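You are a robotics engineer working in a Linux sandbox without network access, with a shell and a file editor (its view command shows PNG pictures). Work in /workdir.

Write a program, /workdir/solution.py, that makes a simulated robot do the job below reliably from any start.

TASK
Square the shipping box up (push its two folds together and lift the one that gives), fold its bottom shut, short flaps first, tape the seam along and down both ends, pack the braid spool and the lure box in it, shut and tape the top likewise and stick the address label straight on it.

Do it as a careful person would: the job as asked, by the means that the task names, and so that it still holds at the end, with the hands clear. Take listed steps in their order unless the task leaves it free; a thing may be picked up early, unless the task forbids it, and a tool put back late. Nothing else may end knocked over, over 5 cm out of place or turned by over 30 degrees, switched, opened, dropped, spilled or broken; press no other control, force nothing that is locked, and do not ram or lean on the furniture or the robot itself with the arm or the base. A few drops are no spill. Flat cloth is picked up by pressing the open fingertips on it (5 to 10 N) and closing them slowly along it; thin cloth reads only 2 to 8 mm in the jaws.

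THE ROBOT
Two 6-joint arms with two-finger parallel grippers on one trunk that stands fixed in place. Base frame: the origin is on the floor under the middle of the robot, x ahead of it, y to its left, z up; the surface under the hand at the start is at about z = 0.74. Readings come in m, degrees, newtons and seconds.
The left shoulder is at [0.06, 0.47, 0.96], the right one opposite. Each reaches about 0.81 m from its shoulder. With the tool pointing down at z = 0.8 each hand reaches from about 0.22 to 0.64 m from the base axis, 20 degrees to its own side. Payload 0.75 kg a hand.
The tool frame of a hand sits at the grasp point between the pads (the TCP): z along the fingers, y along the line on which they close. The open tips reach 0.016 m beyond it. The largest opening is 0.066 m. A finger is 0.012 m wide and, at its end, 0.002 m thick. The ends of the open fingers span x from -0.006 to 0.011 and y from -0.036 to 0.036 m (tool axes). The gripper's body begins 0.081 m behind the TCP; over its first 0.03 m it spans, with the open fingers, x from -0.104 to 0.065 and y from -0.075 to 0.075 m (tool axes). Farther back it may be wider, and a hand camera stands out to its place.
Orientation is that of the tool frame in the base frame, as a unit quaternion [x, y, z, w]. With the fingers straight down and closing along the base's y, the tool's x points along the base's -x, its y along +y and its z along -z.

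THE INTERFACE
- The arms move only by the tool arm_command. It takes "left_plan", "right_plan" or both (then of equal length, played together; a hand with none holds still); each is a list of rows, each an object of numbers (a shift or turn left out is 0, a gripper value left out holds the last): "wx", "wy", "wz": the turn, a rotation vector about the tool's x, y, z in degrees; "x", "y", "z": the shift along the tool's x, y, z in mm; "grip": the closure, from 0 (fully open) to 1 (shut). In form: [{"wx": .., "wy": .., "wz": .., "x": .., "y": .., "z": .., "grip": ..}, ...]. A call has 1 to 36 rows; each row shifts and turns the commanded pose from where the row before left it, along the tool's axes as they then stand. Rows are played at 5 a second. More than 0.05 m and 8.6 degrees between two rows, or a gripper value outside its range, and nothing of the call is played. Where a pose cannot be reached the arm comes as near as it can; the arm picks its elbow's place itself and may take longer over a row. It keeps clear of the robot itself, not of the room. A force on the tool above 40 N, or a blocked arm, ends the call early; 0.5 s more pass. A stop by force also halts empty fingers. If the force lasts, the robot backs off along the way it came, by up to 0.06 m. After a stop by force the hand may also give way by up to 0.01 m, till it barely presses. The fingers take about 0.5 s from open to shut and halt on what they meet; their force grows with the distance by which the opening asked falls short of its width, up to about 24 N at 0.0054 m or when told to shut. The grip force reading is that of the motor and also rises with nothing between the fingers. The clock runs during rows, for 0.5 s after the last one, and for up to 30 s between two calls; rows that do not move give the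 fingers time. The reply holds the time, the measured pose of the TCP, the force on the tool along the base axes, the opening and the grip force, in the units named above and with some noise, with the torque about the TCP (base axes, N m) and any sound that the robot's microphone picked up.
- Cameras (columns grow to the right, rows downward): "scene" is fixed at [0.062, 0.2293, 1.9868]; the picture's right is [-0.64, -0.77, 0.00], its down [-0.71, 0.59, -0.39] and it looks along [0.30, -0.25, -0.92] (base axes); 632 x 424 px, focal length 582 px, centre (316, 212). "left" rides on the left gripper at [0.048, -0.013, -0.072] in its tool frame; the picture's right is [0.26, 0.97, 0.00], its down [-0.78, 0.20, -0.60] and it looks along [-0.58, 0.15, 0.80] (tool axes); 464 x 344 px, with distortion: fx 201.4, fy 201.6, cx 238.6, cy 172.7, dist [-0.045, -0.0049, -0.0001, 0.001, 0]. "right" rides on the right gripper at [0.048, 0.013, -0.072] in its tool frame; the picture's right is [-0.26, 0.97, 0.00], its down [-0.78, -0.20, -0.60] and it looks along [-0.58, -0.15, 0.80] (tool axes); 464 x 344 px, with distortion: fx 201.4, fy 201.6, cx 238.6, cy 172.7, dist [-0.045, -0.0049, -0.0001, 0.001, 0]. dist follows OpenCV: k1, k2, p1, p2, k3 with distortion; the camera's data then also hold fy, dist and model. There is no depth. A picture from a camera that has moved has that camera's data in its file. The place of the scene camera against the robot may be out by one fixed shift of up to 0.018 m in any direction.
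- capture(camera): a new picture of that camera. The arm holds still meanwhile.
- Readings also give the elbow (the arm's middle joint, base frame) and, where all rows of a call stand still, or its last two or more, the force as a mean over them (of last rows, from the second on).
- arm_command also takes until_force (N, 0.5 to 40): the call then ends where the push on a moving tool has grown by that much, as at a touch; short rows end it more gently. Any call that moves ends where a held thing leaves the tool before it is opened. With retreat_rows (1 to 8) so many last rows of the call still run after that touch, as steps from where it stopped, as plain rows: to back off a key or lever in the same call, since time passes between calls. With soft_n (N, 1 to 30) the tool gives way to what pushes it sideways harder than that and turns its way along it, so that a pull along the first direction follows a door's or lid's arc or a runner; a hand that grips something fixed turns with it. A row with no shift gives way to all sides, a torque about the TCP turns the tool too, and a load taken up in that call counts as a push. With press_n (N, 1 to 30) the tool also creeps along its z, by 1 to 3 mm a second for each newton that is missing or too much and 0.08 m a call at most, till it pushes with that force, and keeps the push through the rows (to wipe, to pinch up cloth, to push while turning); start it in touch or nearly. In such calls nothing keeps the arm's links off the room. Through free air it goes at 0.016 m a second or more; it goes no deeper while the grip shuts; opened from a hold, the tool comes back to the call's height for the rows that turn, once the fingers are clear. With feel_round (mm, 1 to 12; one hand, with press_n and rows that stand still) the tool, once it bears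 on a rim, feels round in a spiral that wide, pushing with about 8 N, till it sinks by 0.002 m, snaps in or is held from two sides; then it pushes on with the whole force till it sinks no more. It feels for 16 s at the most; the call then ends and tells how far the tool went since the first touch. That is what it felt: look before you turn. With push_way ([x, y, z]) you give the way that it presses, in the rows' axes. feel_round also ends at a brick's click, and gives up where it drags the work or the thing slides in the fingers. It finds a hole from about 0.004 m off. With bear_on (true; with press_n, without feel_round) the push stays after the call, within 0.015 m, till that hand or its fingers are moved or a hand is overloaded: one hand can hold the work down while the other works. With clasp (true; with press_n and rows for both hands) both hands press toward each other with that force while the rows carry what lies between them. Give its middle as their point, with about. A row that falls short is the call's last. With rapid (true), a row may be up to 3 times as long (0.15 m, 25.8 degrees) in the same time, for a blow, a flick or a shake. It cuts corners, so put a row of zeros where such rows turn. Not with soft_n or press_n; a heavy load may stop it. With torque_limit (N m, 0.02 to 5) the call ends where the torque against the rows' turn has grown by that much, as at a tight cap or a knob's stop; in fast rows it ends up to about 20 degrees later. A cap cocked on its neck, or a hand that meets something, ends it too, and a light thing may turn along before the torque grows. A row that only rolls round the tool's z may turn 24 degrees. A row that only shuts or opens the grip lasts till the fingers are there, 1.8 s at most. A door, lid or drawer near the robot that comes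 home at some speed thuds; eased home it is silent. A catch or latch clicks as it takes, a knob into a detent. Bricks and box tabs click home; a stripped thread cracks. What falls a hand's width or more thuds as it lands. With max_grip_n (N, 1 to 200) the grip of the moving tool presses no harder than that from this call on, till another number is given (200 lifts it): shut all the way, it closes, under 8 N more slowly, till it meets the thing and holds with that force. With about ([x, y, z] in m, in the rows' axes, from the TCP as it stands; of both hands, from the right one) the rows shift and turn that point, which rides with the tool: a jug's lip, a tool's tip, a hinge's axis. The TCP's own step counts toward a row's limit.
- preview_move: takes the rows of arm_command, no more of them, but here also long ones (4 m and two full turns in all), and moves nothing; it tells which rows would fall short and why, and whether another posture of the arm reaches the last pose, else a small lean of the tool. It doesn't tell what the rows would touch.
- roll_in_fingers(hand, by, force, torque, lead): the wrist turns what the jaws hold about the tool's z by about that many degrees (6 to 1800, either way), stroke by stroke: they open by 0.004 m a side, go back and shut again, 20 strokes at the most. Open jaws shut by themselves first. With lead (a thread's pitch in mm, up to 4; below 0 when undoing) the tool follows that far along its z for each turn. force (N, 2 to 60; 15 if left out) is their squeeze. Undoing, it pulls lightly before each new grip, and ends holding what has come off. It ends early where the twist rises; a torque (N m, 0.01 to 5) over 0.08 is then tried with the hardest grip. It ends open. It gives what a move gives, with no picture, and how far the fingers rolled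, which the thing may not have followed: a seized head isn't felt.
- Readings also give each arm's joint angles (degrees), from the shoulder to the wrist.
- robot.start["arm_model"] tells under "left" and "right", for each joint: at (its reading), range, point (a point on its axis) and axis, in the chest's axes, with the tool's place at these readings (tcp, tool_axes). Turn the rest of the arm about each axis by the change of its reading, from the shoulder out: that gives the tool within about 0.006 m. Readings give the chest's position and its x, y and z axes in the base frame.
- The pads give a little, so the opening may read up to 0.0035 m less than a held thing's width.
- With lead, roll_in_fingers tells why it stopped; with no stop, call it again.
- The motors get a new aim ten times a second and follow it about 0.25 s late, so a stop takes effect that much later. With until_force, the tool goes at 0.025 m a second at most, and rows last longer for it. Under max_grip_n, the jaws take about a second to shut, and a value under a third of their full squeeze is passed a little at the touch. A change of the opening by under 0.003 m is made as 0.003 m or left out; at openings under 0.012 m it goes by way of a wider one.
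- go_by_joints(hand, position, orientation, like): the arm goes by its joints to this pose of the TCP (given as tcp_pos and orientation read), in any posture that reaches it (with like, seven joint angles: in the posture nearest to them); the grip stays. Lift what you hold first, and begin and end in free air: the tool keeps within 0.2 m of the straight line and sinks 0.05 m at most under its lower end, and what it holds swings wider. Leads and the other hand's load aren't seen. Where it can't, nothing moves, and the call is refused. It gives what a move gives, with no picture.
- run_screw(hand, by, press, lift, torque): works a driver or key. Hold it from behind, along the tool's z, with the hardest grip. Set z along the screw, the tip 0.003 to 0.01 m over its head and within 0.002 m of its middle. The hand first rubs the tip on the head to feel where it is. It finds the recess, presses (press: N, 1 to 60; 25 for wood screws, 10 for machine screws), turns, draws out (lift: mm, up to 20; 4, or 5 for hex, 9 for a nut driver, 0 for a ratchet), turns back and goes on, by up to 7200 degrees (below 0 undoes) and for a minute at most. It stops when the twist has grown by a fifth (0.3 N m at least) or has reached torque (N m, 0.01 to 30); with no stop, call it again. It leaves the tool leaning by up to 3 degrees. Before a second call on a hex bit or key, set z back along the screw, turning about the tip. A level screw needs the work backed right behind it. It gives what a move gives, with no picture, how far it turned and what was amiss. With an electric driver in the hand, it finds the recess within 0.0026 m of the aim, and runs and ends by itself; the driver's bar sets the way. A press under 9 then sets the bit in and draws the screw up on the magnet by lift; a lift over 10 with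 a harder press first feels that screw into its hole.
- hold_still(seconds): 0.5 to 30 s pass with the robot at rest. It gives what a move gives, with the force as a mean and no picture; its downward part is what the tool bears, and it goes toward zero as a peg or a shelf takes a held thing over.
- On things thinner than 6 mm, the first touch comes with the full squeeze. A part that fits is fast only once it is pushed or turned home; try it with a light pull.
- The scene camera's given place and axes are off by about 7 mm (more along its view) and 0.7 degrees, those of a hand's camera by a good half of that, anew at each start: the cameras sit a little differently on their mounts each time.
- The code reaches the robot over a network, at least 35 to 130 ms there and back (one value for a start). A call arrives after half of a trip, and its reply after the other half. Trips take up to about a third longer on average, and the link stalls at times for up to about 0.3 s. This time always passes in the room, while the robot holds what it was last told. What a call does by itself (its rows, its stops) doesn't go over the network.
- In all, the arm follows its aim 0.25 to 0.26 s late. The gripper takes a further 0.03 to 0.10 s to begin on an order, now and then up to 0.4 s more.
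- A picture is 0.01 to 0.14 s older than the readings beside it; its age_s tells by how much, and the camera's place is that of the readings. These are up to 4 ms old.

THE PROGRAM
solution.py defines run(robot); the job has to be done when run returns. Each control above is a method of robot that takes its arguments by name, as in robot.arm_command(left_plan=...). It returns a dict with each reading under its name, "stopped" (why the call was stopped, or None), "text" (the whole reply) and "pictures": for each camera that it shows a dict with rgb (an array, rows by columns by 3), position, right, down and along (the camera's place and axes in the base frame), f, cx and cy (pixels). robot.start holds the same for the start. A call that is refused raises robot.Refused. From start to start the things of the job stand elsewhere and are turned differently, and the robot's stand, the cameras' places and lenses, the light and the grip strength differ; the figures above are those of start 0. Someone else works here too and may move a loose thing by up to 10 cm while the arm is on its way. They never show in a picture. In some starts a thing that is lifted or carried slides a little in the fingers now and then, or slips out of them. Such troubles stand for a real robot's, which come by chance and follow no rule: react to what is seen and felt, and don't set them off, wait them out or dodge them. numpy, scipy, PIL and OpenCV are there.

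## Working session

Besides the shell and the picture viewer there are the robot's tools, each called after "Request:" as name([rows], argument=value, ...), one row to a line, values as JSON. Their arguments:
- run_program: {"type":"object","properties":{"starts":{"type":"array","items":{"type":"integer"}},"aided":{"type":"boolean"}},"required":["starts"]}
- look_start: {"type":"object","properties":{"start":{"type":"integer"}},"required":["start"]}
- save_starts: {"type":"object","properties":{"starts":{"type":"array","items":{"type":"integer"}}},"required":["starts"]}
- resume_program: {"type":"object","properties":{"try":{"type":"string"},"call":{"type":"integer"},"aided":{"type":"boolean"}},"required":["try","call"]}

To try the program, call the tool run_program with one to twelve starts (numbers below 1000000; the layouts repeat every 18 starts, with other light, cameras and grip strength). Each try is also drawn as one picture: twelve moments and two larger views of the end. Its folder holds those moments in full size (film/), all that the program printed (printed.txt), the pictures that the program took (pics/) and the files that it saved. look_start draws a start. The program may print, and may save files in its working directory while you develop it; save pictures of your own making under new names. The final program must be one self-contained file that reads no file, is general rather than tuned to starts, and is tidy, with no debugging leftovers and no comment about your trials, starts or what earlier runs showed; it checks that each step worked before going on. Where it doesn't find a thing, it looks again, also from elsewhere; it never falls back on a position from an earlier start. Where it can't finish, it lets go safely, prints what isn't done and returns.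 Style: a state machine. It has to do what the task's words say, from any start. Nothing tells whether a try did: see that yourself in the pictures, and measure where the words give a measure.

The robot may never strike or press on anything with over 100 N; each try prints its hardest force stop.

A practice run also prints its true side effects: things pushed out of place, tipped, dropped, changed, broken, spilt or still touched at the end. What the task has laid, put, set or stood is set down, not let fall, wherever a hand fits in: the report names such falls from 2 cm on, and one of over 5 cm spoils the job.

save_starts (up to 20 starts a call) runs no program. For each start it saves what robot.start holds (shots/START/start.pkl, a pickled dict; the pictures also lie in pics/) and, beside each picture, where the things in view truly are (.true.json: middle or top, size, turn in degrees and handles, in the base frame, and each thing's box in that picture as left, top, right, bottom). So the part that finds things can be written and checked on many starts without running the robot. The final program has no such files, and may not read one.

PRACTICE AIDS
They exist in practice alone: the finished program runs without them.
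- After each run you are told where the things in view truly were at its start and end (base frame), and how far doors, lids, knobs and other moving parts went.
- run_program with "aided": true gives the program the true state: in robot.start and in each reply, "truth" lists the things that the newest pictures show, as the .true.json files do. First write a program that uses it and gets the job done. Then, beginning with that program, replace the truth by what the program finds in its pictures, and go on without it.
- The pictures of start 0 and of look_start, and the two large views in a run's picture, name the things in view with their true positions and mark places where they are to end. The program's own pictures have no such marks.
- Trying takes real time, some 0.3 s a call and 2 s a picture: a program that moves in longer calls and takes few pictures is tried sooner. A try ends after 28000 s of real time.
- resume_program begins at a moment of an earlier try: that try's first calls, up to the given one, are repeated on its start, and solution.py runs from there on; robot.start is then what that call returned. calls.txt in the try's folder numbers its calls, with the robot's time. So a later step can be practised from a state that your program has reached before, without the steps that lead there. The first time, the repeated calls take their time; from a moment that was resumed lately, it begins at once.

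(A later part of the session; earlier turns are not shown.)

```bash
cd /workdir; sed -n 1,480p src/d_job.py
```

```text
# ----------------------------------------------------------------------------------- the job

# The joint angles from which each hand's camera looks at the flat box for the calibration.
SURVEY = {'left': ((-61, -2, 123, -14, 19, 8), (-63, 18, 97, 18, 23, 107), (-82, 41, 57, 41, 61, 147),
                   (-37, 37, 58, -25, 66, 123), (-45, 39, 54, -35, 84, -4), (-31, 38, 67, -56, 75, -26),
                   (-44, 1, 127, -110, 19, -94), (-82, 39, 60, 30, 63, -91)),
          'right': ((67, -28, 148, -53, 51, -31), (57, -9, 125, -35, 44, -105), (77, 38, 63, -51, 105, -92),
                    (83, 35, 64, -30, 89, 142), (17, 34, 69, 35, 91, 86), (-14, -26, 150, 66, 48, 133),
                    (37, -43, 149, 18, 36, 53), (9, -26, 147, 55, 54, -2))}
FLAT_Z, BOTTOM_UP_Z, TOP_UP_Z = 0.747, 0.876, 0.793
PACK_PLACE = V(0.36, -0.09, TOP_UP_Z)
LABEL_ASIDE = 0.041
MOST_VISITS = 7
OWN_FLAP = {'left': FRONT, 'right': BACK}

STEPS = ('square the box up', 'fold the bottom shut', 'tape the bottom', 'pack the box',
         'fold the top shut', 'tape the top', 'stick the label on')

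# Where the job goes on once the hands are free again after trouble in a state, if not in that state itself.
AFTER_TROUBLE = {
    'place_blank': 'find_box', 'push_folds': 'check_open', 'lift_fold': 'check_open', 'check_open': 'find_box',
    'pinch_flap': 'check_open', 'lift_blank': 'find_box',
    'take_front_flap': 'find_box', 'open_box': 'find_box', 'check_square': 'find_box', 'turn_over': 'find_box',
    'place_box': 'find_box', 'place_item': 'place_box', 'fold_short_flaps': 'shut_end', 'fold_long_flaps': 'shut_end',
    'hold_flaps': 'check_tape', 'fetch_gun': 'return_gun', 'start_tape': 'return_gun', 'finish_tape': 'return_gun',
    'put_item_back': 'place_box', 'make_room': 'pick_label'}

# An item is gripped `offset` from its middle, and set down `along` the box with the hand at a `tilt` to the far wall.
Item = namedtuple('Item', 'name thing width symmetry offset along tilt')
ITEMS = (Item('lure box', LURE, 0.045, 180, 0.03, 0.046, 8), Item('braid spool', SPOOL, 0.056, 15, 0.003, -0.014, 0))


def spread(place=0.0, height=0.0, yaw=0.0, tilt=0.0, corner=0.0, flaps=0.0):
    return np.r_[place, place, height, yaw, tilt, tilt, corner, np.broadcast_to(flaps, 4), np.zeros(4)]


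def at_work(box):
    """The standing box at the place where its ends are shut."""
    return box.moved((0.39, -0.115, box.middle[2]), rot(Z, -35) @ STANDING)


class Job:
    """The state machine: each state does one step, checks it, and returns the next state."""

    def __init__(self, robot):
        self.body = Body(robot)
        self.eyes = Eyes(self.body)
        self.box, self.end = Box((0.42, -0.17, FLAT_Z), FLAT, 2), 0
        self.overbend = 144
        self.pictures = self.hanging = self.picked = None
        self.gun_home = self.held = self.seat = self.aside = self.level = None
        self.gun_astray, self.packed, self.slant = False, 0, 0.0
        self.bearing, self.way_back = (), []
        self.state, self.failed, self.done, self.visits = 'survey', None, 0, {}

    def run(self):
        while self.state:
            key = self.state, self.end + self.packed
            self.visits[key] = self.visits.get(key, 0) + 1
            self.state = self.step(self.state) if self.visits[key] <= MOST_VISITS else self.give_up()
        undone = STEPS[self.done:] + ('put the tape gun back',) * self.gun_astray
        print('Not done: ' + ', '.join(undone) if undone else 'The box is packed, taped and labelled.')

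    def step(self, state):
        try:
            return getattr(self, state)()
        except (Trouble, self.body.robot.Refused) as trouble:
            print(f'Trouble in {state}: {trouble}')
            if state != 'recover':
                self.failed = state
            return 'recover'

    def tries(self, state=None):
        return self.visits.get((state or self.state, self.end + self.packed), 0)

    # ---- getting out of trouble

    def recover(self):
        """Sets down and lets go what the hands bear, and takes them up into free air."""
        body = self.body
        way_back, self.way_back = self.way_back, []
        if way_back and self.pinches_card('right'):
            self.park('left')
            body.play(right=way_back)
        for _ in range(25):
            landed = [body.lag(hand)[2] > 0.007 or hand_points(body.want(hand))[:, 2].min() < TABLE + 0.015
                      for hand in self.bearing]
            if any(landed) or not self.bearing:
                break
            body.shift(0.005, **dict.fromkeys(self.bearing, -0.01 * Z))
        body.relax(*HANDS)
        for hand in HANDS:
            astride = self.failed == 'pinch_flap' and hand == 'right'
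            if astride or (self.pinches_card(hand) and self.failed != 'lay_label'):
                self.release_flaps(hand)
            elif hand in self.bearing:
                body.move(rows=8, grip={hand: 0}, max_grip_n=200, **{hand: backed(body.want(hand), 0.005)})
        self.bearing = ()
        low = [hand for hand in HANDS if steps_between(body.want(hand), PARK[hand], 0.05, 20) > 1]
        for back in (0.03, 0) if low else ():
            lift = np.clip(1.14 - min(body.want(hand)[0][2] for hand in low), 0, 0.12)
            clear = {hand: shifted(backed(body.want(hand), back), lift * Z) for hand in low}
            with contextlib.suppress(Blocked):
                body.move(0.015, **{hand: within_reach(hand, pose) for hand, pose in clear.items()})
                break
        for hand in HANDS:
            body.reset(hand)
        return AFTER_TROUBLE.get(self.failed, self.failed)

    def give_up(self):
        self.failed = None
        self.step('recover')
        if self.holds_gun():
            self.step('return_gun')
        self.step('leave')

    def leave(self):
        self.park(*HANDS)

    def find_box(self):
        """Seeks the box in each posture that it can have now, and goes on from the one that it has."""
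        if self.done < 3:
            flat = Box((0.42, -0.16, FLAT_Z), FLAT, 2)
            guesses = {'place_blank': flat, 'check_open': flat.opened(40),
                       'check_square': Box((0.40, -0.11, BOTTOM_UP_Z), rot(Z, -15) @ STANDING)}
        else:
            guesses = {'place_box': Box(PACK_PLACE, STANDING, flaps=[0] * 4 + [90] * 4)}
        self.overlook(V(*self.box.middle[:2], BOTTOM_UP_Z) + rot(Z, 120 * self.tries()) @ (0.02 * X))
        pictures, found = self.eyes.take('scene', *HANDS), {}
        for state, guess in guesses.items():
            start, _ = guess.shape().search(pictures, guess.values(), 0.2, 55)
            spreads = spread(0.02, yaw=5, corner=8 * (guess.corner > 2))
            x, share, _ = guess.shape().fit(pictures, start, spreads, (20, 12, 6, 3, 3))
            found[state] = share, guess.changed(x)
        state = max(found, key=lambda state: found[state][0])
        if found[state][0] < 0.45:
            return 'find_box'
        self.box = found[state][1]
        self.park(*HANDS)
        return state

    # ---- looking

    def see_box(self, cameras, *guesses, search=True, scan=(), **spreads):
        """Fits the box to new pictures; where it isn't as any guess has it, seeks it round the best one.
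        The flaps named in `scan` are tried at all angles."""
        pictures, spreads = self.eyes.take(*cameras), spread(**spreads)
        fits = {guess: guess.shape().fit(pictures, guess.values(), spreads, (20, 12, 6, 3, 3))
                for guess in guesses or [self.box]}
        guess, (x, share, _) = max(fits.items(), key=lambda pair: pair[1][1])
        shape = guess.shape()
        if share < 0.7 and search:
            start, _ = shape.search(pictures, guess.values(), 0.13, 40)
            elsewhere = shape.fit(pictures, start, spreads)
            if elsewhere[1] > max(share + 0.08, 0.4):
                x, share, _ = elsewhere
        for flap in scan:
            options = [x] + [np.where(np.arange(15) == 7 + flap, angle, x) for angle in range(-50, 91, 10)]
            x = max(options, key=lambda option: shape.evidence(pictures, option) + 3 * (option is x))
        if scan:
            x, share, _ = shape.fit(pictures, x, spreads, (8, 4, 3))
        if share < 0.4 and len(cameras) == 3:
            raise Trouble('the box is not seen')
        self.box, self.pictures = guess if share < 0.35 else guess.changed(x), pictures
        return self.box

    def take_past_box(self, *cameras):
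        """Pictures of things that the box may hide in part."""
        pictures = self.eyes.take(*cameras)
        for picture in pictures:
            picture.screens = joined(picture.screens, self.box.panels())
        return pictures

    def confirmed(self, thing, pictures, pose):
        """The thing's pose in pictures from close by, or None if it is no longer where it was seen."""
        near, share = thing.refit(pictures, pose)
        return near if share * min(self.tries(), 2) > 0.45 and steps_between(pose, near, 0.016, 10) == 1 else None

    def box_has_moved(self, *cameras):
        before = self.box
        return not self.see_box(['scene', *cameras], place=0.01, yaw=3).near(before, 0.012, 5)

    def overlook(self, middle):
        target = middle + 0.04 * Z
        left = look('left', target, facing(unit(V(-0.3, 1, 0)), 28), 0.36)
        right = look('right', target, facing(unit(V(-0.1, -1, 0)), 10), 0.38)
        self.body.swing(target[2] + 0.13, left=within_reach('left', left), right=right)

    def inspect(self, scan=range(4)):
        """Looks at the standing box from three sides."""
        self.overlook(self.box.middle)
        flaps = [6 * (flap in scan) for flap in range(4)]
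        return self.see_box(['scene', *HANDS], scan=scan, place=0.015, yaw=5, corner=4, flaps=flaps)

    def look_left(self):
        """Pictures of the table's left part, from another place at each try."""
        target = (V(0.42, 0.16, 0.76), V(0.36, 0.26, 0.76), V(0.40, 0.06, 0.76))[(self.tries() - 1) % 3]
        self.body.swing(0.97, {'left': 0}, left=look('left', target, facing(unit(V(-0.5, 1, 0)), 8), 0.36, 18))
        return self.take_past_box('left', 'scene')

    def look_right(self):
        viewpoint = (V(0.5, -0.47, 1.03), V(0.47, -0.57, 1.03), V(0.47, -0.38, 1.03))[(self.tries() - 1) % 3]
        self.body.swing(0.95, {'right': 0}, right=(viewpoint, lean(-X, 8, rot(Z, -165) @ DOWN)))
        return self.take_past_box('right', 'scene')

    def park(self, *hands):
        self.body.swing(**{hand: PARK[hand] for hand in hands})

    # ---- squaring up

    def survey(self):
        body, eyes = self.body, self.eyes
        for hand in HANDS:
            body.reset(hand, PARK[hand])
        body.grip(left=0, right=0)
        pictures = eyes.take('scene')
        for hand in HANDS:
            for joints in SURVEY[hand]:
                body.swing(0.92, **{hand: fk(hand, joints)[:2]})
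                pictures += eyes.take(hand)
            self.park(hand)
        pictures += eyes.take('scene')
        shape, values = self.box.shape(), self.box.values()
        found = [shape.search([picture], values, 0.18, 35) for picture in (pictures[0], pictures[-1])]
        if min(contrast for _, contrast in found) < 0.4:
            found = [shape.search(pictures, values, 0.18, 35)] * 2
        first, last = (self.box.changed(x) for x, _ in found)
        if not first.near(last, 0.02, 8):
            return 'survey'
        self.box, share = eyes.calibrate(pictures, last)
        for hand in HANDS:
            body.reset(hand, PARK[hand])
        return 'place_blank' if share > 0.75 else 'survey'

    def place_blank(self):
        """Slides the flat box to where the hands have room at both its folds."""
        body = self.body
        solids = obstacles(self.look_left(), LURE, SPOOL, LABEL) + obstacles(self.look_right(), GUN)
        box = self.see_box(['scene', *HANDS], place=0.02, yaw=4)
        goal = push_place(box, joined(TRUNK, *solids), 0.008 + 0.004 * self.tries())
        if box.near(goal, 0.007, 3):
            return 'push_folds'
        aside = np.clip(-0.185 - min(box.middle[1], goal.middle[1]), 0, 0.06)

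        def holds(z):
            return {hand: blank_hold(hand, box, aside, z) for hand in HANDS}
        body.swing(0.85, dict.fromkeys(HANDS, 1), **holds(0.12))
        if self.box_has_moved(*HANDS):
            return 'place_blank'
        body.move(**holds(0.02))
        for hand in HANDS:
            body.press(hand, -5 * Z)
        body.move(0.004, **holds(0.005))
        way = box.way_to(goal, 0.006, 1.5) + [goal] * 3
        body.track(**{hand: [blank_hold(hand, on_way, aside, 0.005) for on_way in way] for hand in HANDS})
        body.relax(*HANDS)
        body.shift(0.015, **dict.fromkeys(HANDS, 0.1 * Z))
        box = self.see_box(['scene', *HANDS], goal, place=0.02, yaw=4)
        return 'push_folds' if box.near(goal, 0.012, 6) else 'place_blank'

    def push_folds(self):
        """Sets the fingertips down beside both folds, and pushes those together."""
        body = self.body

        def hands(up):
            return {hand: fold_push(hand, self.box, 0.006, up) for hand in HANDS}
        body.swing(self.box.middle[2] + 0.1, dict.fromkeys(HANDS, 0), **hands(0.11))
        if self.box_has_moved(*HANDS):
            return 'check_open'
        body.move(**hands(0.07))
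        body.settle(*HANDS)
        for up in (0.05, 0.03, 0.012):
            body.move(0.008, **hands(up))
            if max(np.linalg.norm(body.lag(hand)) for hand in HANDS) > 0.008:
                body.move(**hands(0.11))
                return 'check_open'
        body.move(0.003, **hands(-0.001))
        return 'lift_fold'

    def squeeze(self, force, across):
        self.body.press('left', -force * across)
        self.body.press('right', force * across)

    def lift_fold(self):
        """Lifts the right fold as it gives, while the left one slides toward it, till the box is square.
        Then it lets the box spring back as far as it will."""
        body, box = self.body, self.box
        up = 0 if box.corner > 2 else (0.0042, 0.005, 0.0034)[(self.tries() - 1) % 3] + body.lag('right')[2]
        reached, more = box.corner, 0.0

        def push(corner, force, out=0.0):
            """Gives how far the fingertips are apart, and how far the folds should be."""
            self.box = pushed_open(slid(box, reached), corner)
            apart = self.box.on_front(0, 0.12) - self.box.on_back(0, -0.12)
            self.squeeze(force, unit(apart))
            body.move(rows=8 if corner < 15 else 5, left=fold_push('left', self.box, out),
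                      right=fold_push('right', self.box, out, up + 0.003 * sind(corner)))
            tips = [p + R @ TIP_EDGE for p, R in map(body.pose, HANDS)]
            return np.linalg.norm([tips[0] - tips[1], apart], axis=1)
        push(reached, 0, 0.005)
        body.settle('right', within=0.0008)
        push(reached, 4)
        shut = push(reached, 9)
        follows = shut[0] > shut[1] - 0.02
        while follows and reached < 94:
            reached = min(reached + (4 if reached < 5 else 6), 94)
            gave, due = shut - push(reached, np.interp(reached, (30, 90), (10, 3)) + more)
            more = np.clip(more + 70 * (due - gave), -2, 2)
            follows = 0.5 * due - 0.0025 < gave < due + 0.03
        body.wait(5)
        rest = max(box.corner, reached - 45)
        for part in np.linspace(0, 1, 7)[1:]:
            push(reached + part * (rest - reached), 1.5 * (1 - part))
        push(max(box.corner, rest - 6), 0, 0.008)
        body.move(0.015, **{hand: shifted(backed(body.want(hand), 0.03), 0.06 * Z) for hand in HANDS})
        return 'check_open'

    def check_open(self):
        self.overlook(self.box.middle + 0.05 * Z)
        box = self.see_box(['scene', *HANDS], *map(self.box.opened, (2, 20, 35, 50)), place=0.015, yaw=4, corner=5)
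        if box.corner < 7:
            self.box = box.opened(2)
            return 'place_blank'
        room = clearance(hand_points(astride_flap(box)), TRUNK)
        return 'pinch_flap' if box.corner > 26 and room > 0.009 else 'push_folds'

    def pinch_flap(self):
        """Pinches the back flap, which now stands clear of the table."""
        body, astride = self.body, astride_flap(self.box)
        body.swing(0.93, right=backed(astride, 0.042))
        body.move(0.01, right=astride)
        body.move(rows=3, right=back_pinch(self.box, 35))
        body.grip(right=1)
        if self.pinches_card('right'):
            return 'lift_blank'
        self.release_flaps('right')
        return 'check_open'

    def pinches_card(self, hand):
        return 0.001 < self.body.opening(hand) < 0.0055

    def check_pinch(self, *hands):
        if not all(map(self.pinches_card, hands)):
            raise Trouble('a flap has slipped out of the fingers')

    def lift_blank(self):
        """Tips the box up on its far end and lets it hang from the right hand."""
        body, box = self.body, self.box
        body.swing(0.95, {'left': 0.1}, left=look('left', V(0.39, -0.04, 0.94), facing(Y, 20), 0.33))
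        far, path = box.on_front(0.136, 0), []
        for angle in range(5, 61, 5):
            tilted = box.moved(box.middle, box.axes @ rot(Y, angle))
            tilted.middle += far + angle * V(-0.0014, 0.0008, 0.0006) - tilted.on_front(0.136, 0)
            path.append(back_pinch(tilted, max(35 - angle, 0)))
        self.box = self.hanging = box.moved((0.40, -0.10, 0.925), STANDING, box.corner + 11)
        path += [back_pinch(on_way, 0) for on_way in tilted.way_to(self.hanging, 0.015, 4)]
        body.play(right=path)
        self.way_back = path[::-1]
        body.settle('right')
        return 'take_front_flap'

    def take_front_flap(self):
        """Pinches the front flap, leaning as far as keeps the two hands apart."""
        body = self.body
        body.wait(1)
        self.check_pinch('right')
        box = self.see_box(['scene', 'left'], self.hanging, search=False, place=0.01, height=0.01, yaw=4, tilt=6,
                           corner=5)
        viewpoint, pinch = body.want('left'), front_pinch(box, clear_splay(box))
        astride = front_pinch(box, 5)[0], pinch[1]
        body.swing(1.06, left=backed(astride, 0.055))
        body.move(0.01, left=astride)
        body.move(rows=4, grip={'left': 1}, left=pinch)
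        body.grip(left=1)
        if self.pinches_card('left'):
            return 'open_box'
        self.release_flaps('left')
        body.swing(1.06, {'left': 0.1}, left=viewpoint)
        return 'take_front_flap'

    def open_box(self):
        """Bends the corners past square, so that they stay square, and sets the box down."""
        box = self.box
        self.bearing, self.way_back = HANDS, []
        upright = box.moved((0.39, -0.12, 0.915), rot(Z, -20) @ STANDING, 90)
        bent = upright.moved(upright.middle, corner=self.overbend)
        self.pinch_along(box.way_to(upright, angle=2) + upright.way_to(bent, angle=2))
        self.body.wait(8)
        high, low = (upright.moved((0.39, -0.12, z), rot(Z, -6) @ STANDING) for z in (0.915, 0.89))
        down = at_work(upright.moved(BOTTOM_UP_Z * Z))
        self.pinch_along(bent.way_to(upright, angle=4) + upright.way_to(high) + high.way_to(low, 0.008)
                         + low.way_to(at_work(low)) + at_work(low).way_to(down, 0.004))
        self.release_flaps(*HANDS)
        self.box, self.bearing = down, ()
        return 'check_square'

    def pinch_along(self, boxes):
        self.check_pinch(*HANDS)
        self.body.play(left=[front_pinch(box, clear_splay(box)) for box in boxes],
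                       right=[back_pinch(box, 12) for box in boxes])

    def take_flaps(self, *hands):
        """Pinches the long flaps of the standing box, and tells whether the hands have them."""
        body = self.body
        pinches = {hand: flap_pinch(hand, self.box, -self.box.flaps[OWN_FLAP[hand]]) for hand in hands}
        body.swing(self.box.middle[2] + 0.16, dict.fromkeys(hands, 0.2),
                   **{hand: backed(pinches[hand], 0.055) for hand in hands})
        body.move(0.012, **pinches)
        body.grip(**dict.fromkeys(hands, 1))
        if all(map(self.pinches_card, hands)):
            return True
        self.release_flaps(*hands)
        return False

    def release_flaps(self, *hands):
        self.body.grip(**dict.fromkeys(hands, 0.4))
        self.body.move(0.02, **{hand: backed(self.body.want(hand), 0.055) for hand in hands})

    def move_box(self, goal, *hands):
        """Takes the open box by its long flaps to another place on the table."""
        box = self.box
        if self.take_flaps(*hands):
            up = [one.moved(one.middle + 0.004 * Z) for one in (box, goal)]
            way = box.way_to(up[0]) + up[0].way_to(up[1], 0.008) + up[1].way_to(goal)
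            self.body.play(**{hand: [flap_pinch(hand, on_way, -box.flaps[OWN_FLAP[hand]]) for on_way in way]
                              for hand in hands})
            self.release_flaps(*hands)
            self.box = goal

    def check_square(self):
        box = self.inspect([FRONT, BACK])
        if abs(box.corner - 90) < 8:
            self.done = 1
            return 'fold_short_flaps'
        self.overbend = 144 + 4 * self.tries() if box.corner < 90 else 44 - 4 * self.tries()
        return 'open_box' if self.take_flaps(*HANDS) else 'check_square'

    # ---- shutting an end

    def shut_end(self):
        box = self.inspect()
        short_folded = min(box.flaps[[FAR, NEAR]]) > 70 and box.near(at_work(box), 0.02, 7)
        return 'fold_long_flaps' if short_folded or box.flaps[FRONT] > 25 else 'fold_short_flaps'

    def fold_short_flaps(self):
        """Folds both short flaps in, past level, and holds them there till they have taken the bend."""
        body, box = self.body, self.box
        if not box.near(at_work(box), 0.02, 7):
            self.move_box(at_work(box), *HANDS)
            return 'shut_end'
        paths = {'left': short_sweep(box.rim(), -1), 'right': short_sweep(box.rim(), 1)}
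        body.swing(box.middle[2] + 0.16, dict.fromkeys(HANDS, 1),
                   **{hand: shifted(path[0], 0.06 * Z) for hand, path in paths.items()})
        if self.box_has_moved():
            return 'shut_end'
        body.move(0.015, **{hand: path[0] for hand, path in paths.items()})
        body.play(**paths)
        body.wait(15)
        body.play(**{hand: path[::-2][:12] + [shifted(path[10], 0.06 * Z)] for hand, path in paths.items()})
        self.box.flaps[[FAR, NEAR]] = 85
        box = self.inspect()
        return 'fold_long_flaps' if min(box.flaps[[FAR, NEAR]]) > 55 else 'fold_short_flaps'

    def fold_long_flaps(self):
        """Folds the front flap as the right hand holds the box, then the back one; the left hand keeps both down."""
        body, box = self.body, self.box
        rim, splay = box.rim(), -box.flaps[BACK]
        front = rim[1][:, 1]
        if splay < 12:
            body.swing(rim[0][2] + 0.11, {'right': 0.2}, right=back_brace(rim, 0.12, splay))
            body.move(0.008, right=back_brace(rim, 0.065, splay))
            body.move(0.012, grip={'right': 0.5}, right=back_brace(rim, -0.007))
        elif self.take_flaps('right'):
            body.move(0.004, right=flap_pinch('right', box, min(splay, 20)))
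        else:
            self.inspect()
            return 'fold_long_flaps'
        start = shifted(long_push(rim, 1, min(box.flaps[FRONT], 0) - 10), 0.015 * front)
```

```bash
cd /workdir; sed -n 480,960p src/d_job.py; cat dev/plan.py
```

```text
        start = shifted(long_push(rim, 1, min(box.flaps[FRONT], 0) - 10), 0.015 * front)
        body.swing(rim[0][2] + 0.11, {'left': 1}, left=shifted(start, 0.05 * Z))
        body.move(0.015, left=start)
        body.move(0.01, left=long_push(rim, 1, 0))
        body.track(2, left=[long_push(rim, 1, fold) for fold in np.r_[np.linspace(5, 92, 18), 92, 92]])
        body.relax('left')
        body.move(rows=8, left=long_push(rim, 1, 90, -0.016))
        if splay < 12:
            body.move(0.015, right=back_brace(rim, 0.11))
        else:
            bend_upright = *range(16, -18, -4), *[-17] * 10, -12, -8, -4, 0
            body.play(right=[flap_pinch('right', box, angle) for angle in bend_upright])
            self.release_flaps('right')
        start = shifted(long_push(rim, -1, -10), -0.02 * front)
        body.move(right=shifted(start, 0.07 * Z), grip={'right': 1})
        body.move(0.02, right=start)
        body.track(right=[long_push(rim, -1, fold) for fold in np.linspace(-4, 93, 18)])
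        body.relax('right')
        body.move(rows=5, right=long_push(rim, -1, 90, -0.004))
        body.shift(0.012, left=0.025 * front + 0.07 * Z)
        self.straddle_flaps(0.02)
        body.shift(right=0.05 * (Z - front))
        body.swing(rim[0][2] + 0.06, {'right': 0}, right=PARK['right'])
        box.flaps[:4] = 90
        return 'check_flaps'

    def hold_flaps(self):
        self.park('right')
        self.straddle_flaps(0)
        self.box.flaps[:4] = 90
        return 'check_flaps'

    def check_flaps(self):
        """Both long flaps are down if the left fingertips lie at the rim's height on either side of the seam."""
        m, S = self.see_box(['scene'], place=0.01, yaw=4).rim()
        p, R = self.body.pose('left')
        _, across, up = S.T @ (p + R @ TIP - m)
        if abs(across) < 0.024 and abs(up) < 0.016:
            self.done = 2 + 3 * self.end
            return 'fetch_gun'
        self.body.relax('left')
        self.body.shift(0.015, left=0.08 * Z)
        return 'hold_flaps'

    def straddle_flaps(self, across):
        """The open left hand comes down on both long flaps."""
        body, rim = self.body, self.box.rim()
        body.swing(rim[0][2] + 0.06, {'left': 0}, left=straddle(rim, across, 0.07))
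        body.track(left=[straddle(rim, 0.9 * across * k, 0.05 * k) for k in np.linspace(1, 0, 11)])
        body.move(rows=3, left=straddle(rim, 0, -0.01))

    # ---- taping

    def fetch_gun(self):
        """Takes the gun by its handle and raises that in a light grip, till the gun rests against the palm."""
        body = self.body
        body.relax('right')
        middle, shift, yaw = REGION[GUN]
        gun, share = GUN.find(self.look_right(), middle, shift, yaw if self.tries() < 3 else 180)
        if share < 0.35:
            return 'fetch_gun'
        body.swing(0.84, right=backed(gun_grip(grippable(gun), 0), 0.09))
        near = self.confirmed(GUN, self.eyes.take('right'), gun)
        if not near:
            return 'fetch_gun'
        gun = grippable(near)
        self.gun_home = self.gun_home or gun
        self.held = self.seat = V(0.009, 0, -0.003), gun_tool(np.eye(3), 42).T
        body.move(right=backed(gun_grip(gun, 0), 0.05))
        body.settle('right')
        body.move(0.015, right=gun_grip(gun, 0))
        body.grip(10, right=1)
        if not self.holds_gun():
            body.grip(200, right=0)
            body.shift(right=0.1 * Z)
            return 'fetch_gun'
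        body.press('right', 2 * Z)
        body.play(right=[gun_grip(gun, raised) for raised in range(3, 55, 3)])
        body.grip(200, right=1)
        body.press('right', 4 * Z)
        body.move(right=gun_aloft(gun))
        if not self.holds_gun():
            return 'fetch_gun'
        return 'return_gun' if self.gun_astray else 'start_tape'

    def holds_gun(self):
        return 0.017 < self.body.opening('right') < 0.029

    def gun_pose(self, along, up, tilt, flex=0.0):
        """The hand's pose that puts the roller at a place over the seam's line, if the gun gives by `flex` degrees."""
        m, S = self.box.rim()
        R = gun_axes(S, tilt - flex) @ self.held[1].T
        return m + S @ V(along, self.aside, up) - gun_axes(S, tilt) @ ROLLER - R @ self.held[0], R

    def roll(self, along, up, tilt, push=(0, 0), flex=0.0, step=0.008):
        """Steers the roller to a place on the seam's line, pushing with so many newtons along that and upward."""
        m, S = self.box.rim()
        p, R = self.gun_pose(along, up, tilt, flex)
        grip, G = R @ self.held[0], R @ self.held[1]
        self.body.exert('right', (S @ V(push[0], 0, push[1]), grip + G @ ROLLER), (4 * Z, grip + G @ V(0.07, 0.01, 0)))
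        self.body.move(step, 3, right=(p, R))
        p, R = self.body.pose('right')
        off = (p + R @ (self.held[0] + self.held[1] @ ROLLER) - m) @ S[:, 1]
        self.aside = np.clip(self.aside - 0.6 * (off - 0.001), -0.015, 0.02)

    def see_roller(self, *cameras):
        """Where the roller is from the middle of the seam. Also renews how the gun sits in the hand;
        by the hand's own camera alone only where it has clearly slid."""
        pictures = self.eyes.take('right') + self.take_past_box(*cameras)
        p, R = pictures[0].tool
        spreads = (0.004, 0.001, 0.003, 5, 1, 6) if cameras else (0.002, 0.001, 0.0005, 5, 0.3, 2)
        (origin, G), _ = GUN.fit(pictures, (p + R @ self.held[0], R @ self.held[1]), spreads, (30, 16, 8, 4, 3))
        if not self.holds_gun():
            raise Trouble('the gun is not in the hand')
        held = R.T @ (origin - p), frame_y(R.T @ G[:, 2] * V(1, 0, 1), -Y)
        if cameras:
            self.seat = held
        slipped = np.linalg.norm(held[0] - self.seat[0]) > 0.006 or held[1][2, 0] < self.seat[1][2, 0] - 0.055
        self.held = held if slipped else self.seat
        m, S = self.box.rim()
        return S.T @ (origin + G @ ROLLER - m)

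    def start_tape(self):
        """Sticks the tape on the far end, and rolls it up that and over the edge."""
        self.aside = 0.0
        self.body.swing(0.9, right=self.gun_pose(0.16, 0.035, 0))
        self.see_roller('left')
        self.roll(0.165, -0.015, -10, step=0.015)
        self.see_roller('left')
        self.roll(0.155, -0.05, -15, step=0.015)
        self.brace(3)
        rips, more = self.body.rips, 0
        for up, tilt, laid in ((-0.048, -14, 0), (-0.042, -12, 1), (-0.022, -7, 2), (0, 0, 2)):
            for more in range(more, 5):
                self.roll(0.136, up, tilt, (-3.3 - 0.6 * more, 0), 6.5 + more)
                if self.body.rips >= rips + laid:
                    break
        wall, _, height = self.see_roller('left')
        self.box.middle += np.clip(wall - 0.129, -0.02, 0) * self.box.rim()[1][:, 0]
        while height < 0.008 and up < 0.05:
            up += np.clip(0.012 - height, 0.005, 0.015)
            self.roll(0.133, up, 2, (-1.5, 0), 3)
            height = self.see_roller('left')[2]
        self.brace(0)
        for along in (0.101, 0.088, 0.075):
            self.level, up = 0.014, up + 0.004
            self.roll(along, up, 0)
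            self.roll(along - 0.004, self.level, 0, (0, -5))
            self.roll_on(0.07, 0)
            if self.see_roller('left')[0] < 0.098:
                return 'finish_tape'
        raise Trouble('the roller does not get over the edge')

    def brace(self, force):
        """The left hand pushes along the seam, against the gun."""
        self.body.press('left', force * self.box.rim()[1][:, 0] - 2.3 * abs(force) * Z)
        self.body.move(rows=4, left=self.body.want('left'))

    def roll_on(self, along, tilt):
        self.level += np.clip(self.body.lag('right')[2], -0.004, 0.004)
        self.roll(along, self.level, tilt, (0, -5))

    def finish_tape(self):
        """The left hand moves aside; the gun goes on along the seam and down the near end, and cuts the tape."""
        body = self.body
        rim = self.box.rim()
        body.relax('left')
        body.shift(0.012, left=rim[1] @ V(-0.01, 0, 0.05))
        body.move(left=side_hold(rim, 0.03))
        body.move(0.01, left=side_hold(rim, -0.008))
        self.see_box(['scene'], place=0.008, yaw=3)
        for along, tilt in ((0.04, 10), (0, 18), (-0.04, 24), (-0.08, 30), (-0.112, 42)):
            self.roll_on(along, tilt)
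            if along in (0, -0.08):
                self.see_roller()
        self.aside += 0.004
        self.roll(-0.124, self.level - 0.004, 52, (0, -3))
        self.roll(-0.135, -0.002, 60, (0, -2))
        rips, push = body.rips, 1.8
        self.roll(-0.136, -0.016, 66, (1.2, -1))
        self.brace(-2)
        for up, laid in ((-0.016, 1), (-0.026, 2), (-0.037, 2), (-0.047, 3), (-0.053, 3)):
            for push in np.arange(push, 4.01, 0.44):
                self.roll_near_end(up, push)
                if body.rips >= rips + laid:
                    break
        for along, up, tilt in ((-0.17, -0.045, 58), (-0.19, -0.005, 35), (-0.22, 0.065, 15)):
            self.roll(along, up, tilt)
        return 'return_gun'

    def roll_near_end(self, up, push):
        """Pushes the roller on the near end. Where that swings the gun aside in the fingers, lines it up anew."""
        held = self.held
        self.roll(-0.139 + 0.003 * push, up, 68, (push, 0))
        self.see_roller()
        if self.held[1][2, 0] < held[1][2, 0] - 0.04:
            self.roll(-0.139, up, 68)
            self.roll(-0.139 + 0.003 * push, up, 68, (push, 0))
        else:
            self.held = held

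    def return_gun(self):
        """Sets the gun's nose down where it lay, and lowers the handle in a light grip."""
        body, home = self.body, self.gun_home
        body.relax('left')
        body.shift(0.015, left=0.05 * Z)
        body.swing(self.box.middle[2] + 0.1, left=PARK['left'])
        if not self.holds_gun():
            return 'check_gun' if home else 'check_tape'
        body.press('right', 4 * Z)
        self.aside = -0.2
        if body.want('right')[0][0] < 0.3:
            body.move(right=self.gun_pose(-0.1, 0.06, 0))
        if body.want('right')[0][1] > -0.35:
            body.move(right=self.gun_pose(0.1, max(0.04, 0.95 - self.box.rim()[0][2]), 0))
        body.swing(0.9, right=gun_aloft(home))
        self.see_roller()
        tip = np.maximum(self.held[1].T @ (TIP - self.held[0]), (-1, -1, -0.02))
        raised = math.degrees(math.asin(self.held[1][2, 0]))
        body.move(right=backed(gun_grip(home, raised, tip), 0.02))
        body.press('right', 2 * Z)
        body.move(0.006, right=gun_grip(home, raised, tip))
        body.grip(10, right=1)
        body.play(right=[gun_grip(home, angle, tip) for angle in np.linspace(raised, 0, 17)])
        body.relax('right')
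        body.grip(200, right=0)
        body.shift(right=0.1 * Z)
        return 'check_gun'

    def check_gun(self):
        self.body.relax('right')
        self.body.swing(self.box.middle[2] + 0.12, {'right': 0}, right=backed(gun_grip(self.gun_home, 0), 0.1))
        gun, share = GUN.refit(self.eyes.take('right'), self.gun_home)
        self.gun_astray = bool(share < 0.5 or steps_between(self.gun_home, gun, 0.025, 14) > 1)
        return 'fetch_gun' if self.gun_astray and self.tries() < 4 else 'check_tape'

    def check_tape(self):
        rim = self.box.rim()
        self.body.swing(rim[0][2] + 0.1, dict.fromkeys(HANDS, 0), **{hand: end_look(hand, rim) for hand in HANDS})
        box = self.see_box(['scene', *HANDS], scan=[FRONT, BACK], place=0.015, yaw=5, flaps=(4, 0, 4, 0))
        places = [(along, 0) for along in np.linspace(-0.1, 0.1, 6)]
        places += itertools.product((-0.122, 0.122), (0.014, 0.03, 0.047)[:3 if self.tries('finish_tape') < 3 else 2])
        if all([tape_shown(self.pictures, box.rim(), *place) for place in places]):
            box.flaps[:4], self.done = 90, 3 + 3 * self.end
            return 'pick_label' if self.end else 'turn_over'
        return 'hold_flaps'

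    # ---- packing

    def turn_over(self):
        """Clasps the box between the two hands, lifts it, turns it over and sets it down on its bottom."""
        body, box = self.body, self.box
        start, high, end = box.middle - 0.019 * Z, V(0.38, -0.04, 0.99), PACK_PLACE + 0.019 * Z
        low = V(max(start[0], 0.38), *start[1:])
        keys = np.array([(*start, box.yaw(), 0, 36, min(32 + 300 * (low - start)[0], 42)), (*low, -15, 0, 34, 4),
                         (*low + 0.02 * Z, -15, 0, 30, 0), (*low + 0.09 * Z, -12, 0, 10, 0),
                         (*high, 0, 0, 0, 0), (*high, 0, -90, 0, 0), (*high, 0, -180, 0, 0),
                         (*end + V(0, -0.025, 0.085), 0, -180, 0, 0), (*end + V(0, -0.025, 0.025), 0, -180, -30, 0),
                         (*end + 0.012 * Z, 0, -180, -36, -3), (*end - 0.004 * Z, 0, -180, -38, -8)])

        def hands(key, gap=0.0, up=0.0):
            return {hand: shifted(clasp(hand, key, gap), up * Z) for hand in HANDS}
        body.swing(1.0, dict.fromkeys(HANDS, 0), **hands(keys[0], 0.03, 0.09))
        if self.box_has_moved():
            return 'turn_over'
        body.move(**hands(keys[0], 0.025))
        body.move(0.006, **hands(keys[0]))
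        for first, last in zip([keys[0], *keys], keys):
            self.squeeze(6, rot(Z, last[3]) @ Y)
            path = [hands(key) for key in np.linspace(first, last, 11)[1:]]
            body.play(**{hand: [poses[hand] for poses in path] for hand in HANDS})
            self.bearing = HANDS
            if (body.lag('right') - body.lag('left')) @ rot(Z, last[3]) @ Y > 0.035:
                self.bearing = ()
                raise Trouble('the box is not between the hands')
        self.bearing = ()
        body.relax(*HANDS)
        body.move(rows=8, **hands(keys[-1]))
        body.move(0.008, **hands(keys[-1], 0.015, 0.005))
        body.move(**hands(keys[-1], 0.04, 0.15))
        self.box, self.end = Box(PACK_PLACE, STANDING, 180 - box.corner, [0] * 4 + [90] * 4), 1
        return 'place_box'

    def place_box(self):
        box = self.inspect()
        bottom_up = Box((*box.middle[:2], BOTTOM_UP_Z), box.axes, box.corner, [90] * 4 + [0] * 4)
        tape_on_top = all(tape_shown(self.pictures, bottom_up.rim(), along, 0) for along in (-0.06, -0.02, 0.02, 0.06))
        self.end = 0 if tape_on_top and not self.packed else 1
        if not self.end:
            self.box = bottom_up
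            return 'turn_over'
        goal = box.moved(PACK_PLACE, STANDING)
        if box.near(goal, 0.014, 8):
            self.park('right')
            return 'pick_item'
        self.move_box(goal, *HANDS)
        return 'place_box'

    def pick_item(self):
        body, item = self.body, ITEMS[self.packed]
        body.relax('left')
        pictures = self.look_left()
        place, share = item.thing.find(pictures, *REGION[item.thing])
        if share < 0.5:
            return 'look_inside' if self.tries() > 2 else 'pick_item'
        others = [later.thing for later in ITEMS[self.packed + 1:]]
        solids = [self.box.panels(), TRUNK] + obstacles(pictures, LABEL, *others)
        angles = roomiest(place, item.offset, item.symmetry, joined(*solids), 5 + 5 * self.tries())
        grip = item_grip(place, item.offset, *angles)
        body.swing(0.95, left=shifted(grip, 0.2 * Z))
        body.move(left=shifted(grip, 0.075 * Z))
        body.settle('left')
        near = self.confirmed(item.thing, self.take_past_box('left'), place)
        if not near:
            body.shift(left=0.125 * Z)
            return 'pick_item'
        self.picked = item_grip(near, item.offset, *angles)
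        body.move(left=shifted(self.picked, 0.045 * Z))
        body.settle('left')
        body.move(0.01, left=self.picked)
        if body.lag('left')[2] < 0.014:
            body.grip(12, left=1)
        if not self.holds(item):
            body.grip(left=0)
        body.press('left', Z)
        body.shift(0.02, left=0.22 * Z)
        return 'place_item' if self.holds(item) else 'place_box'

    def holds(self, item):
        return -0.014 < self.body.opening('left') - item.width < 0.004

    def place_item(self):
        body, item = self.body, ITEMS[self.packed]

        def over(z, leaning=25, across=-0.03):
            S = self.box.rim()[1]
            R = lean(-S[:, 0], item.tilt, facing(S[:, 1], leaning))
            return within_reach('left', at(self.box.middle + S @ V(item.along, across, z - TOP_UP_Z), R))
        self.bearing = ('left',)
        body.swing(0.96, left=over(0.975, 32, 0.06))
        if not self.see_box(['scene', 'left'], place=0.01, yaw=3).near(Box(PACK_PLACE, STANDING), 0.03, 15):
            return 'put_item_back'
        body.move(left=over(0.97, 35))
        body.move(0.015, left=over(0.9, 28))
        body.track(2, left=[over(z) for z in np.linspace(0.88, 0.764, 10)])
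        body.relax('left')
        held, down = self.holds(item), body.lag('left')[2] < 0.014
        if down:
            body.grip(200, left=1 - min(item.width + 0.011, 0.066) / 0.066)
        body.move(0.015, left=over(0.88))
        body.move(left=over(0.97, 30, 0))
        self.bearing = ()
        if not held:
            return 'look_inside'
        return self.next_item() if down else 'place_item'

    def put_item_back(self):
        body = self.body
        body.swing(0.96, left=shifted(self.picked, 0.22 * Z))
        body.move(0.015, left=self.picked)
        body.relax('left')
        body.grip(200, left=0)
        self.bearing = ()
        body.shift(left=0.22 * Z)
        return 'place_box'

    def next_item(self):
        self.packed += 1
        if self.packed < len(ITEMS):
            return 'pick_item'
        self.done = 4
        return 'shut_end'

    def look_inside(self):
        """Looks whether an item that has left the hand lies in the box."""
        thing, floor = ITEMS[self.packed].thing, V(*self.box.middle[:2], TABLE + 0.007)
        self.body.swing(0.97, dict.fromkeys(HANDS, 0), left=PARK['left'],
                        right=look('right', floor, facing(-Y, 0), 0.32, 30))
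        pictures = self.take_past_box('right', 'scene')
        self.park('right')
        (p, _), share = thing.find(pictures, floor, 0.09, REGION[thing][2])
        inside = (np.abs((p - floor) @ self.box.rim()[1]) < V(0.11, 0.075, 1)).all()
        return self.next_item() if share > 0.5 and inside else 'pick_item'

    # ---- labelling

    def pick_label(self):
        """Pinches the end of the label that stands out of the feeder, and draws the label off."""
        body = self.body
        self.park('right')
        label, share = LABEL.find(self.look_left(), *REGION[LABEL])
        if share < 0.5:
            return 'pick_label'

        def pinch(x, z):
            return label_pinch(label[0] + label[1] @ V(x - 0.057, 0, z), label[1][:, 0], 16, self.slant)
        self.slant = max(-10, heading(label[0] - SHOULDER['left']) + 18 - heading(label[1][:, 0]))
        room = min(clearance(hand_points(pinch(x, 0)), self.box.panels()) for x in (-0.035, -0.01, 0.014))
        if room < 0.02 and self.tries() < 3:
            return 'make_room'
        body.swing(0.9, {'left': 0.4}, left=pinch(-0.05, 0.07))
        label = self.confirmed(LABEL, self.eyes.take('left', 'scene'), label)
        if not label:
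            return 'pick_label'
        body.move(left=pinch(-0.03, 0.008))
        body.settle('left')
        body.move(0.008, left=pinch(0.014, -0.001))
        body.grip(200, left=1)
        for x, z in ((-0.006, 0.007), (-0.026, 0.017), (-0.036, 0.06), (-0.036, 0.14)):
            body.move(0.01, left=pinch(x, z))
        return 'lay_label'

    def make_room(self):
        """Pushes the shut box away from the feeder."""
        body, rim = self.body, self.box.rim()
        body.swing(0.88, left=nudge(rim, 0.11, 0.04))
        body.move(0.015, left=nudge(rim, 0.105, -0.025))
        body.move(0.005, left=nudge(rim, 0.045, -0.025))
        body.move(0.015, left=nudge(rim, 0.08, 0.05))
        self.park('left')
        self.see_box(['scene'], self.box.moved(self.box.middle - 0.04 * rim[1][:, 1]), place=0.02, yaw=8)
        return 'pick_label'

    def lay_label(self):
        """Lines the label up with the seam and lays it beside that; the right hand pins it as the left lets go."""
        body = self.body
        m, S = rim = self.box.rim()
        aside, turned = LABEL_ASIDE, 0.0

        def over(along, up):
            return label_pinch(m + S @ V(along, aside, up), rot(Z, turned) @ S[:, 0], 20, self.slant)
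        body.swing(m[2] + 0.1, {'right': 0}, left=over(-0.04, 0.11), right=label_look(rim))
        m, S = rim = self.see_box(['scene', 'right'], place=0.01, yaw=3).rim()
        for _ in range(2):
            body.move(0.01, left=over(-0.025, 0.072))
            body.settle('left')
            hanging = rot(Z, turned) @ S @ rot(Y, 35)
            guess = m + S @ V(-0.025, aside, 0.072) + 0.043 * hanging[:, 0], hanging
            (p, R), share = LABEL.fit(self.eyes.take('right', 'scene'), guess, (0.006, 0.006, 0.003, 6, 4, 6),
                                      (16, 8, 4, 3))
            if share < 0.3:
                return 'pick_label'
            askew = heading(S.T @ R[:, 0])
            turned -= askew
            aside -= (p - m) @ S[:, 1] - 0.035 * sind(askew) - LABEL_ASIDE
        for along, up in ((-0.025, 0.07), (-0.028, 0.05), (-0.035, 0.03), (-0.04, 0.015), (-0.042, 0.008)):
            body.move(0.006, left=over(along, up))
        body.swing(m[2] + 0.06, {'right': 1}, right=dab(m + S @ V(0.03, LABEL_ASIDE, 0.05), S))
        body.move(0.008, right=dab(m + S @ V(0.03, LABEL_ASIDE, -0.005), S))
        body.grip(left=0.8)
        body.move(0.005, left=over(-0.08, 0.012))
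        body.move(left=over(-0.11, 0.07))
        return 'press_label'

    def see_label(self):
        """Where the label lies on the box, and whether it is straight and wholly on the top."""
        body, rim = self.body, self.box.rim()
        body.shift(0.015, right=0.04 * Z)
        body.swing(rim[0][2] + 0.06, dict.fromkeys(HANDS, 0), left=PARK['left'], right=label_look(rim))
        m, S = self.see_box(['scene', 'right'], place=0.01, yaw=3).rim()
        (p, R), share = LABEL.refit(self.pictures, (m + S @ V(0, LABEL_ASIDE, 0.002), S))
        return p, share > 0.5 and abs(heading(S.T @ R[:, 0])) < 5 and abs((p - m) @ S[:, 1]) < 0.05

    def press_label(self):
        body = self.body
        middle, _ = self.see_label()
        S = self.box.rim()[1]
        body.swing(middle[2] + 0.06, {'right': 1}, right=dab(middle + 0.03 * Z, S))
        for along, across in itertools.product((0, 0.042, -0.042), (0, 0.024, -0.024)):
            above, below = (dab(middle + S @ V(along, across, up), S) for up in (0.012, -0.009))
            body.play(right=[above] * 2 + line(above, below, 3) + [below] * 3 + line(below, above, 2) + [above])
        if self.see_label()[1]:
            self.done = len(STEPS)
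        return 'leave'


def run(robot):
    Job(robot).run()
from src import *
L=pickle.load(open('lay.pkl','rb'))
from multiprocessing import Pool
def one(k):
    d=L[k]; b=d['shipping box']; R=rot(Z,b['yaw']+90); box=Box(V(*b['centre'][:2],FLAT_Z)-0.085*R[:,1],R,2)
    S={}
    g=d['red tape gun']; G=rot(Z,g['yaw'])
    S['lure']=blocks(BULK[LURE],V(*d['lure box']['centre'][:2],TABLE),rot(Z,d['lure box']['yaw']))
    S['spool']=blocks(BULK[SPOOL],V(*d['braid spool']['centre'][:2],TABLE))
    S['label']=blocks(BULK[LABEL],V(*d['address label']['centre']),rot(Z,d['address label']['yaw']+90))
    S['gun']=blocks(BULK[GUN],V(*g['handles'][0])+G@V(.043,0,0),G); S['trunk']=TRUNK
    t=time.time(); goal=push_place(box,joined(*S.values()),0.012); t=time.time()-t
    P={'foot':goal.middle+PUSH_ROOM@goal.axes.T,'l':hand_points(fold_push('left',goal,.025)),'r':hand_points(fold_push('right',goal,.025)),'end':hand_points(fold_push('left',pushed_open(slid(goal,94),94),.008))}
    out=[f'{p}-{s} {1000*clearance(P[p],S[s]):.0f}' for p in P for s in S if clearance(P[p],S[s])<0.012]
    return f"{k}: {np.round(box.middle[:2],3)} {b['yaw']+90:.0f} -> {np.round(goal.middle[:2],3)} {heading(goal.axes[:,0]):.0f} lean {math.degrees(math.acos(-fold_push('left',goal)[1][2,2])):.0f} endreach {1000*(REACH-stretch('left',fold_push('left',pushed_open(slid(goal,94),94)))):.0f} t{t:.1f} "+', '.join(out)
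with Pool(6) as p: print('\n'.join(p.map(one,sorted(L))))
```

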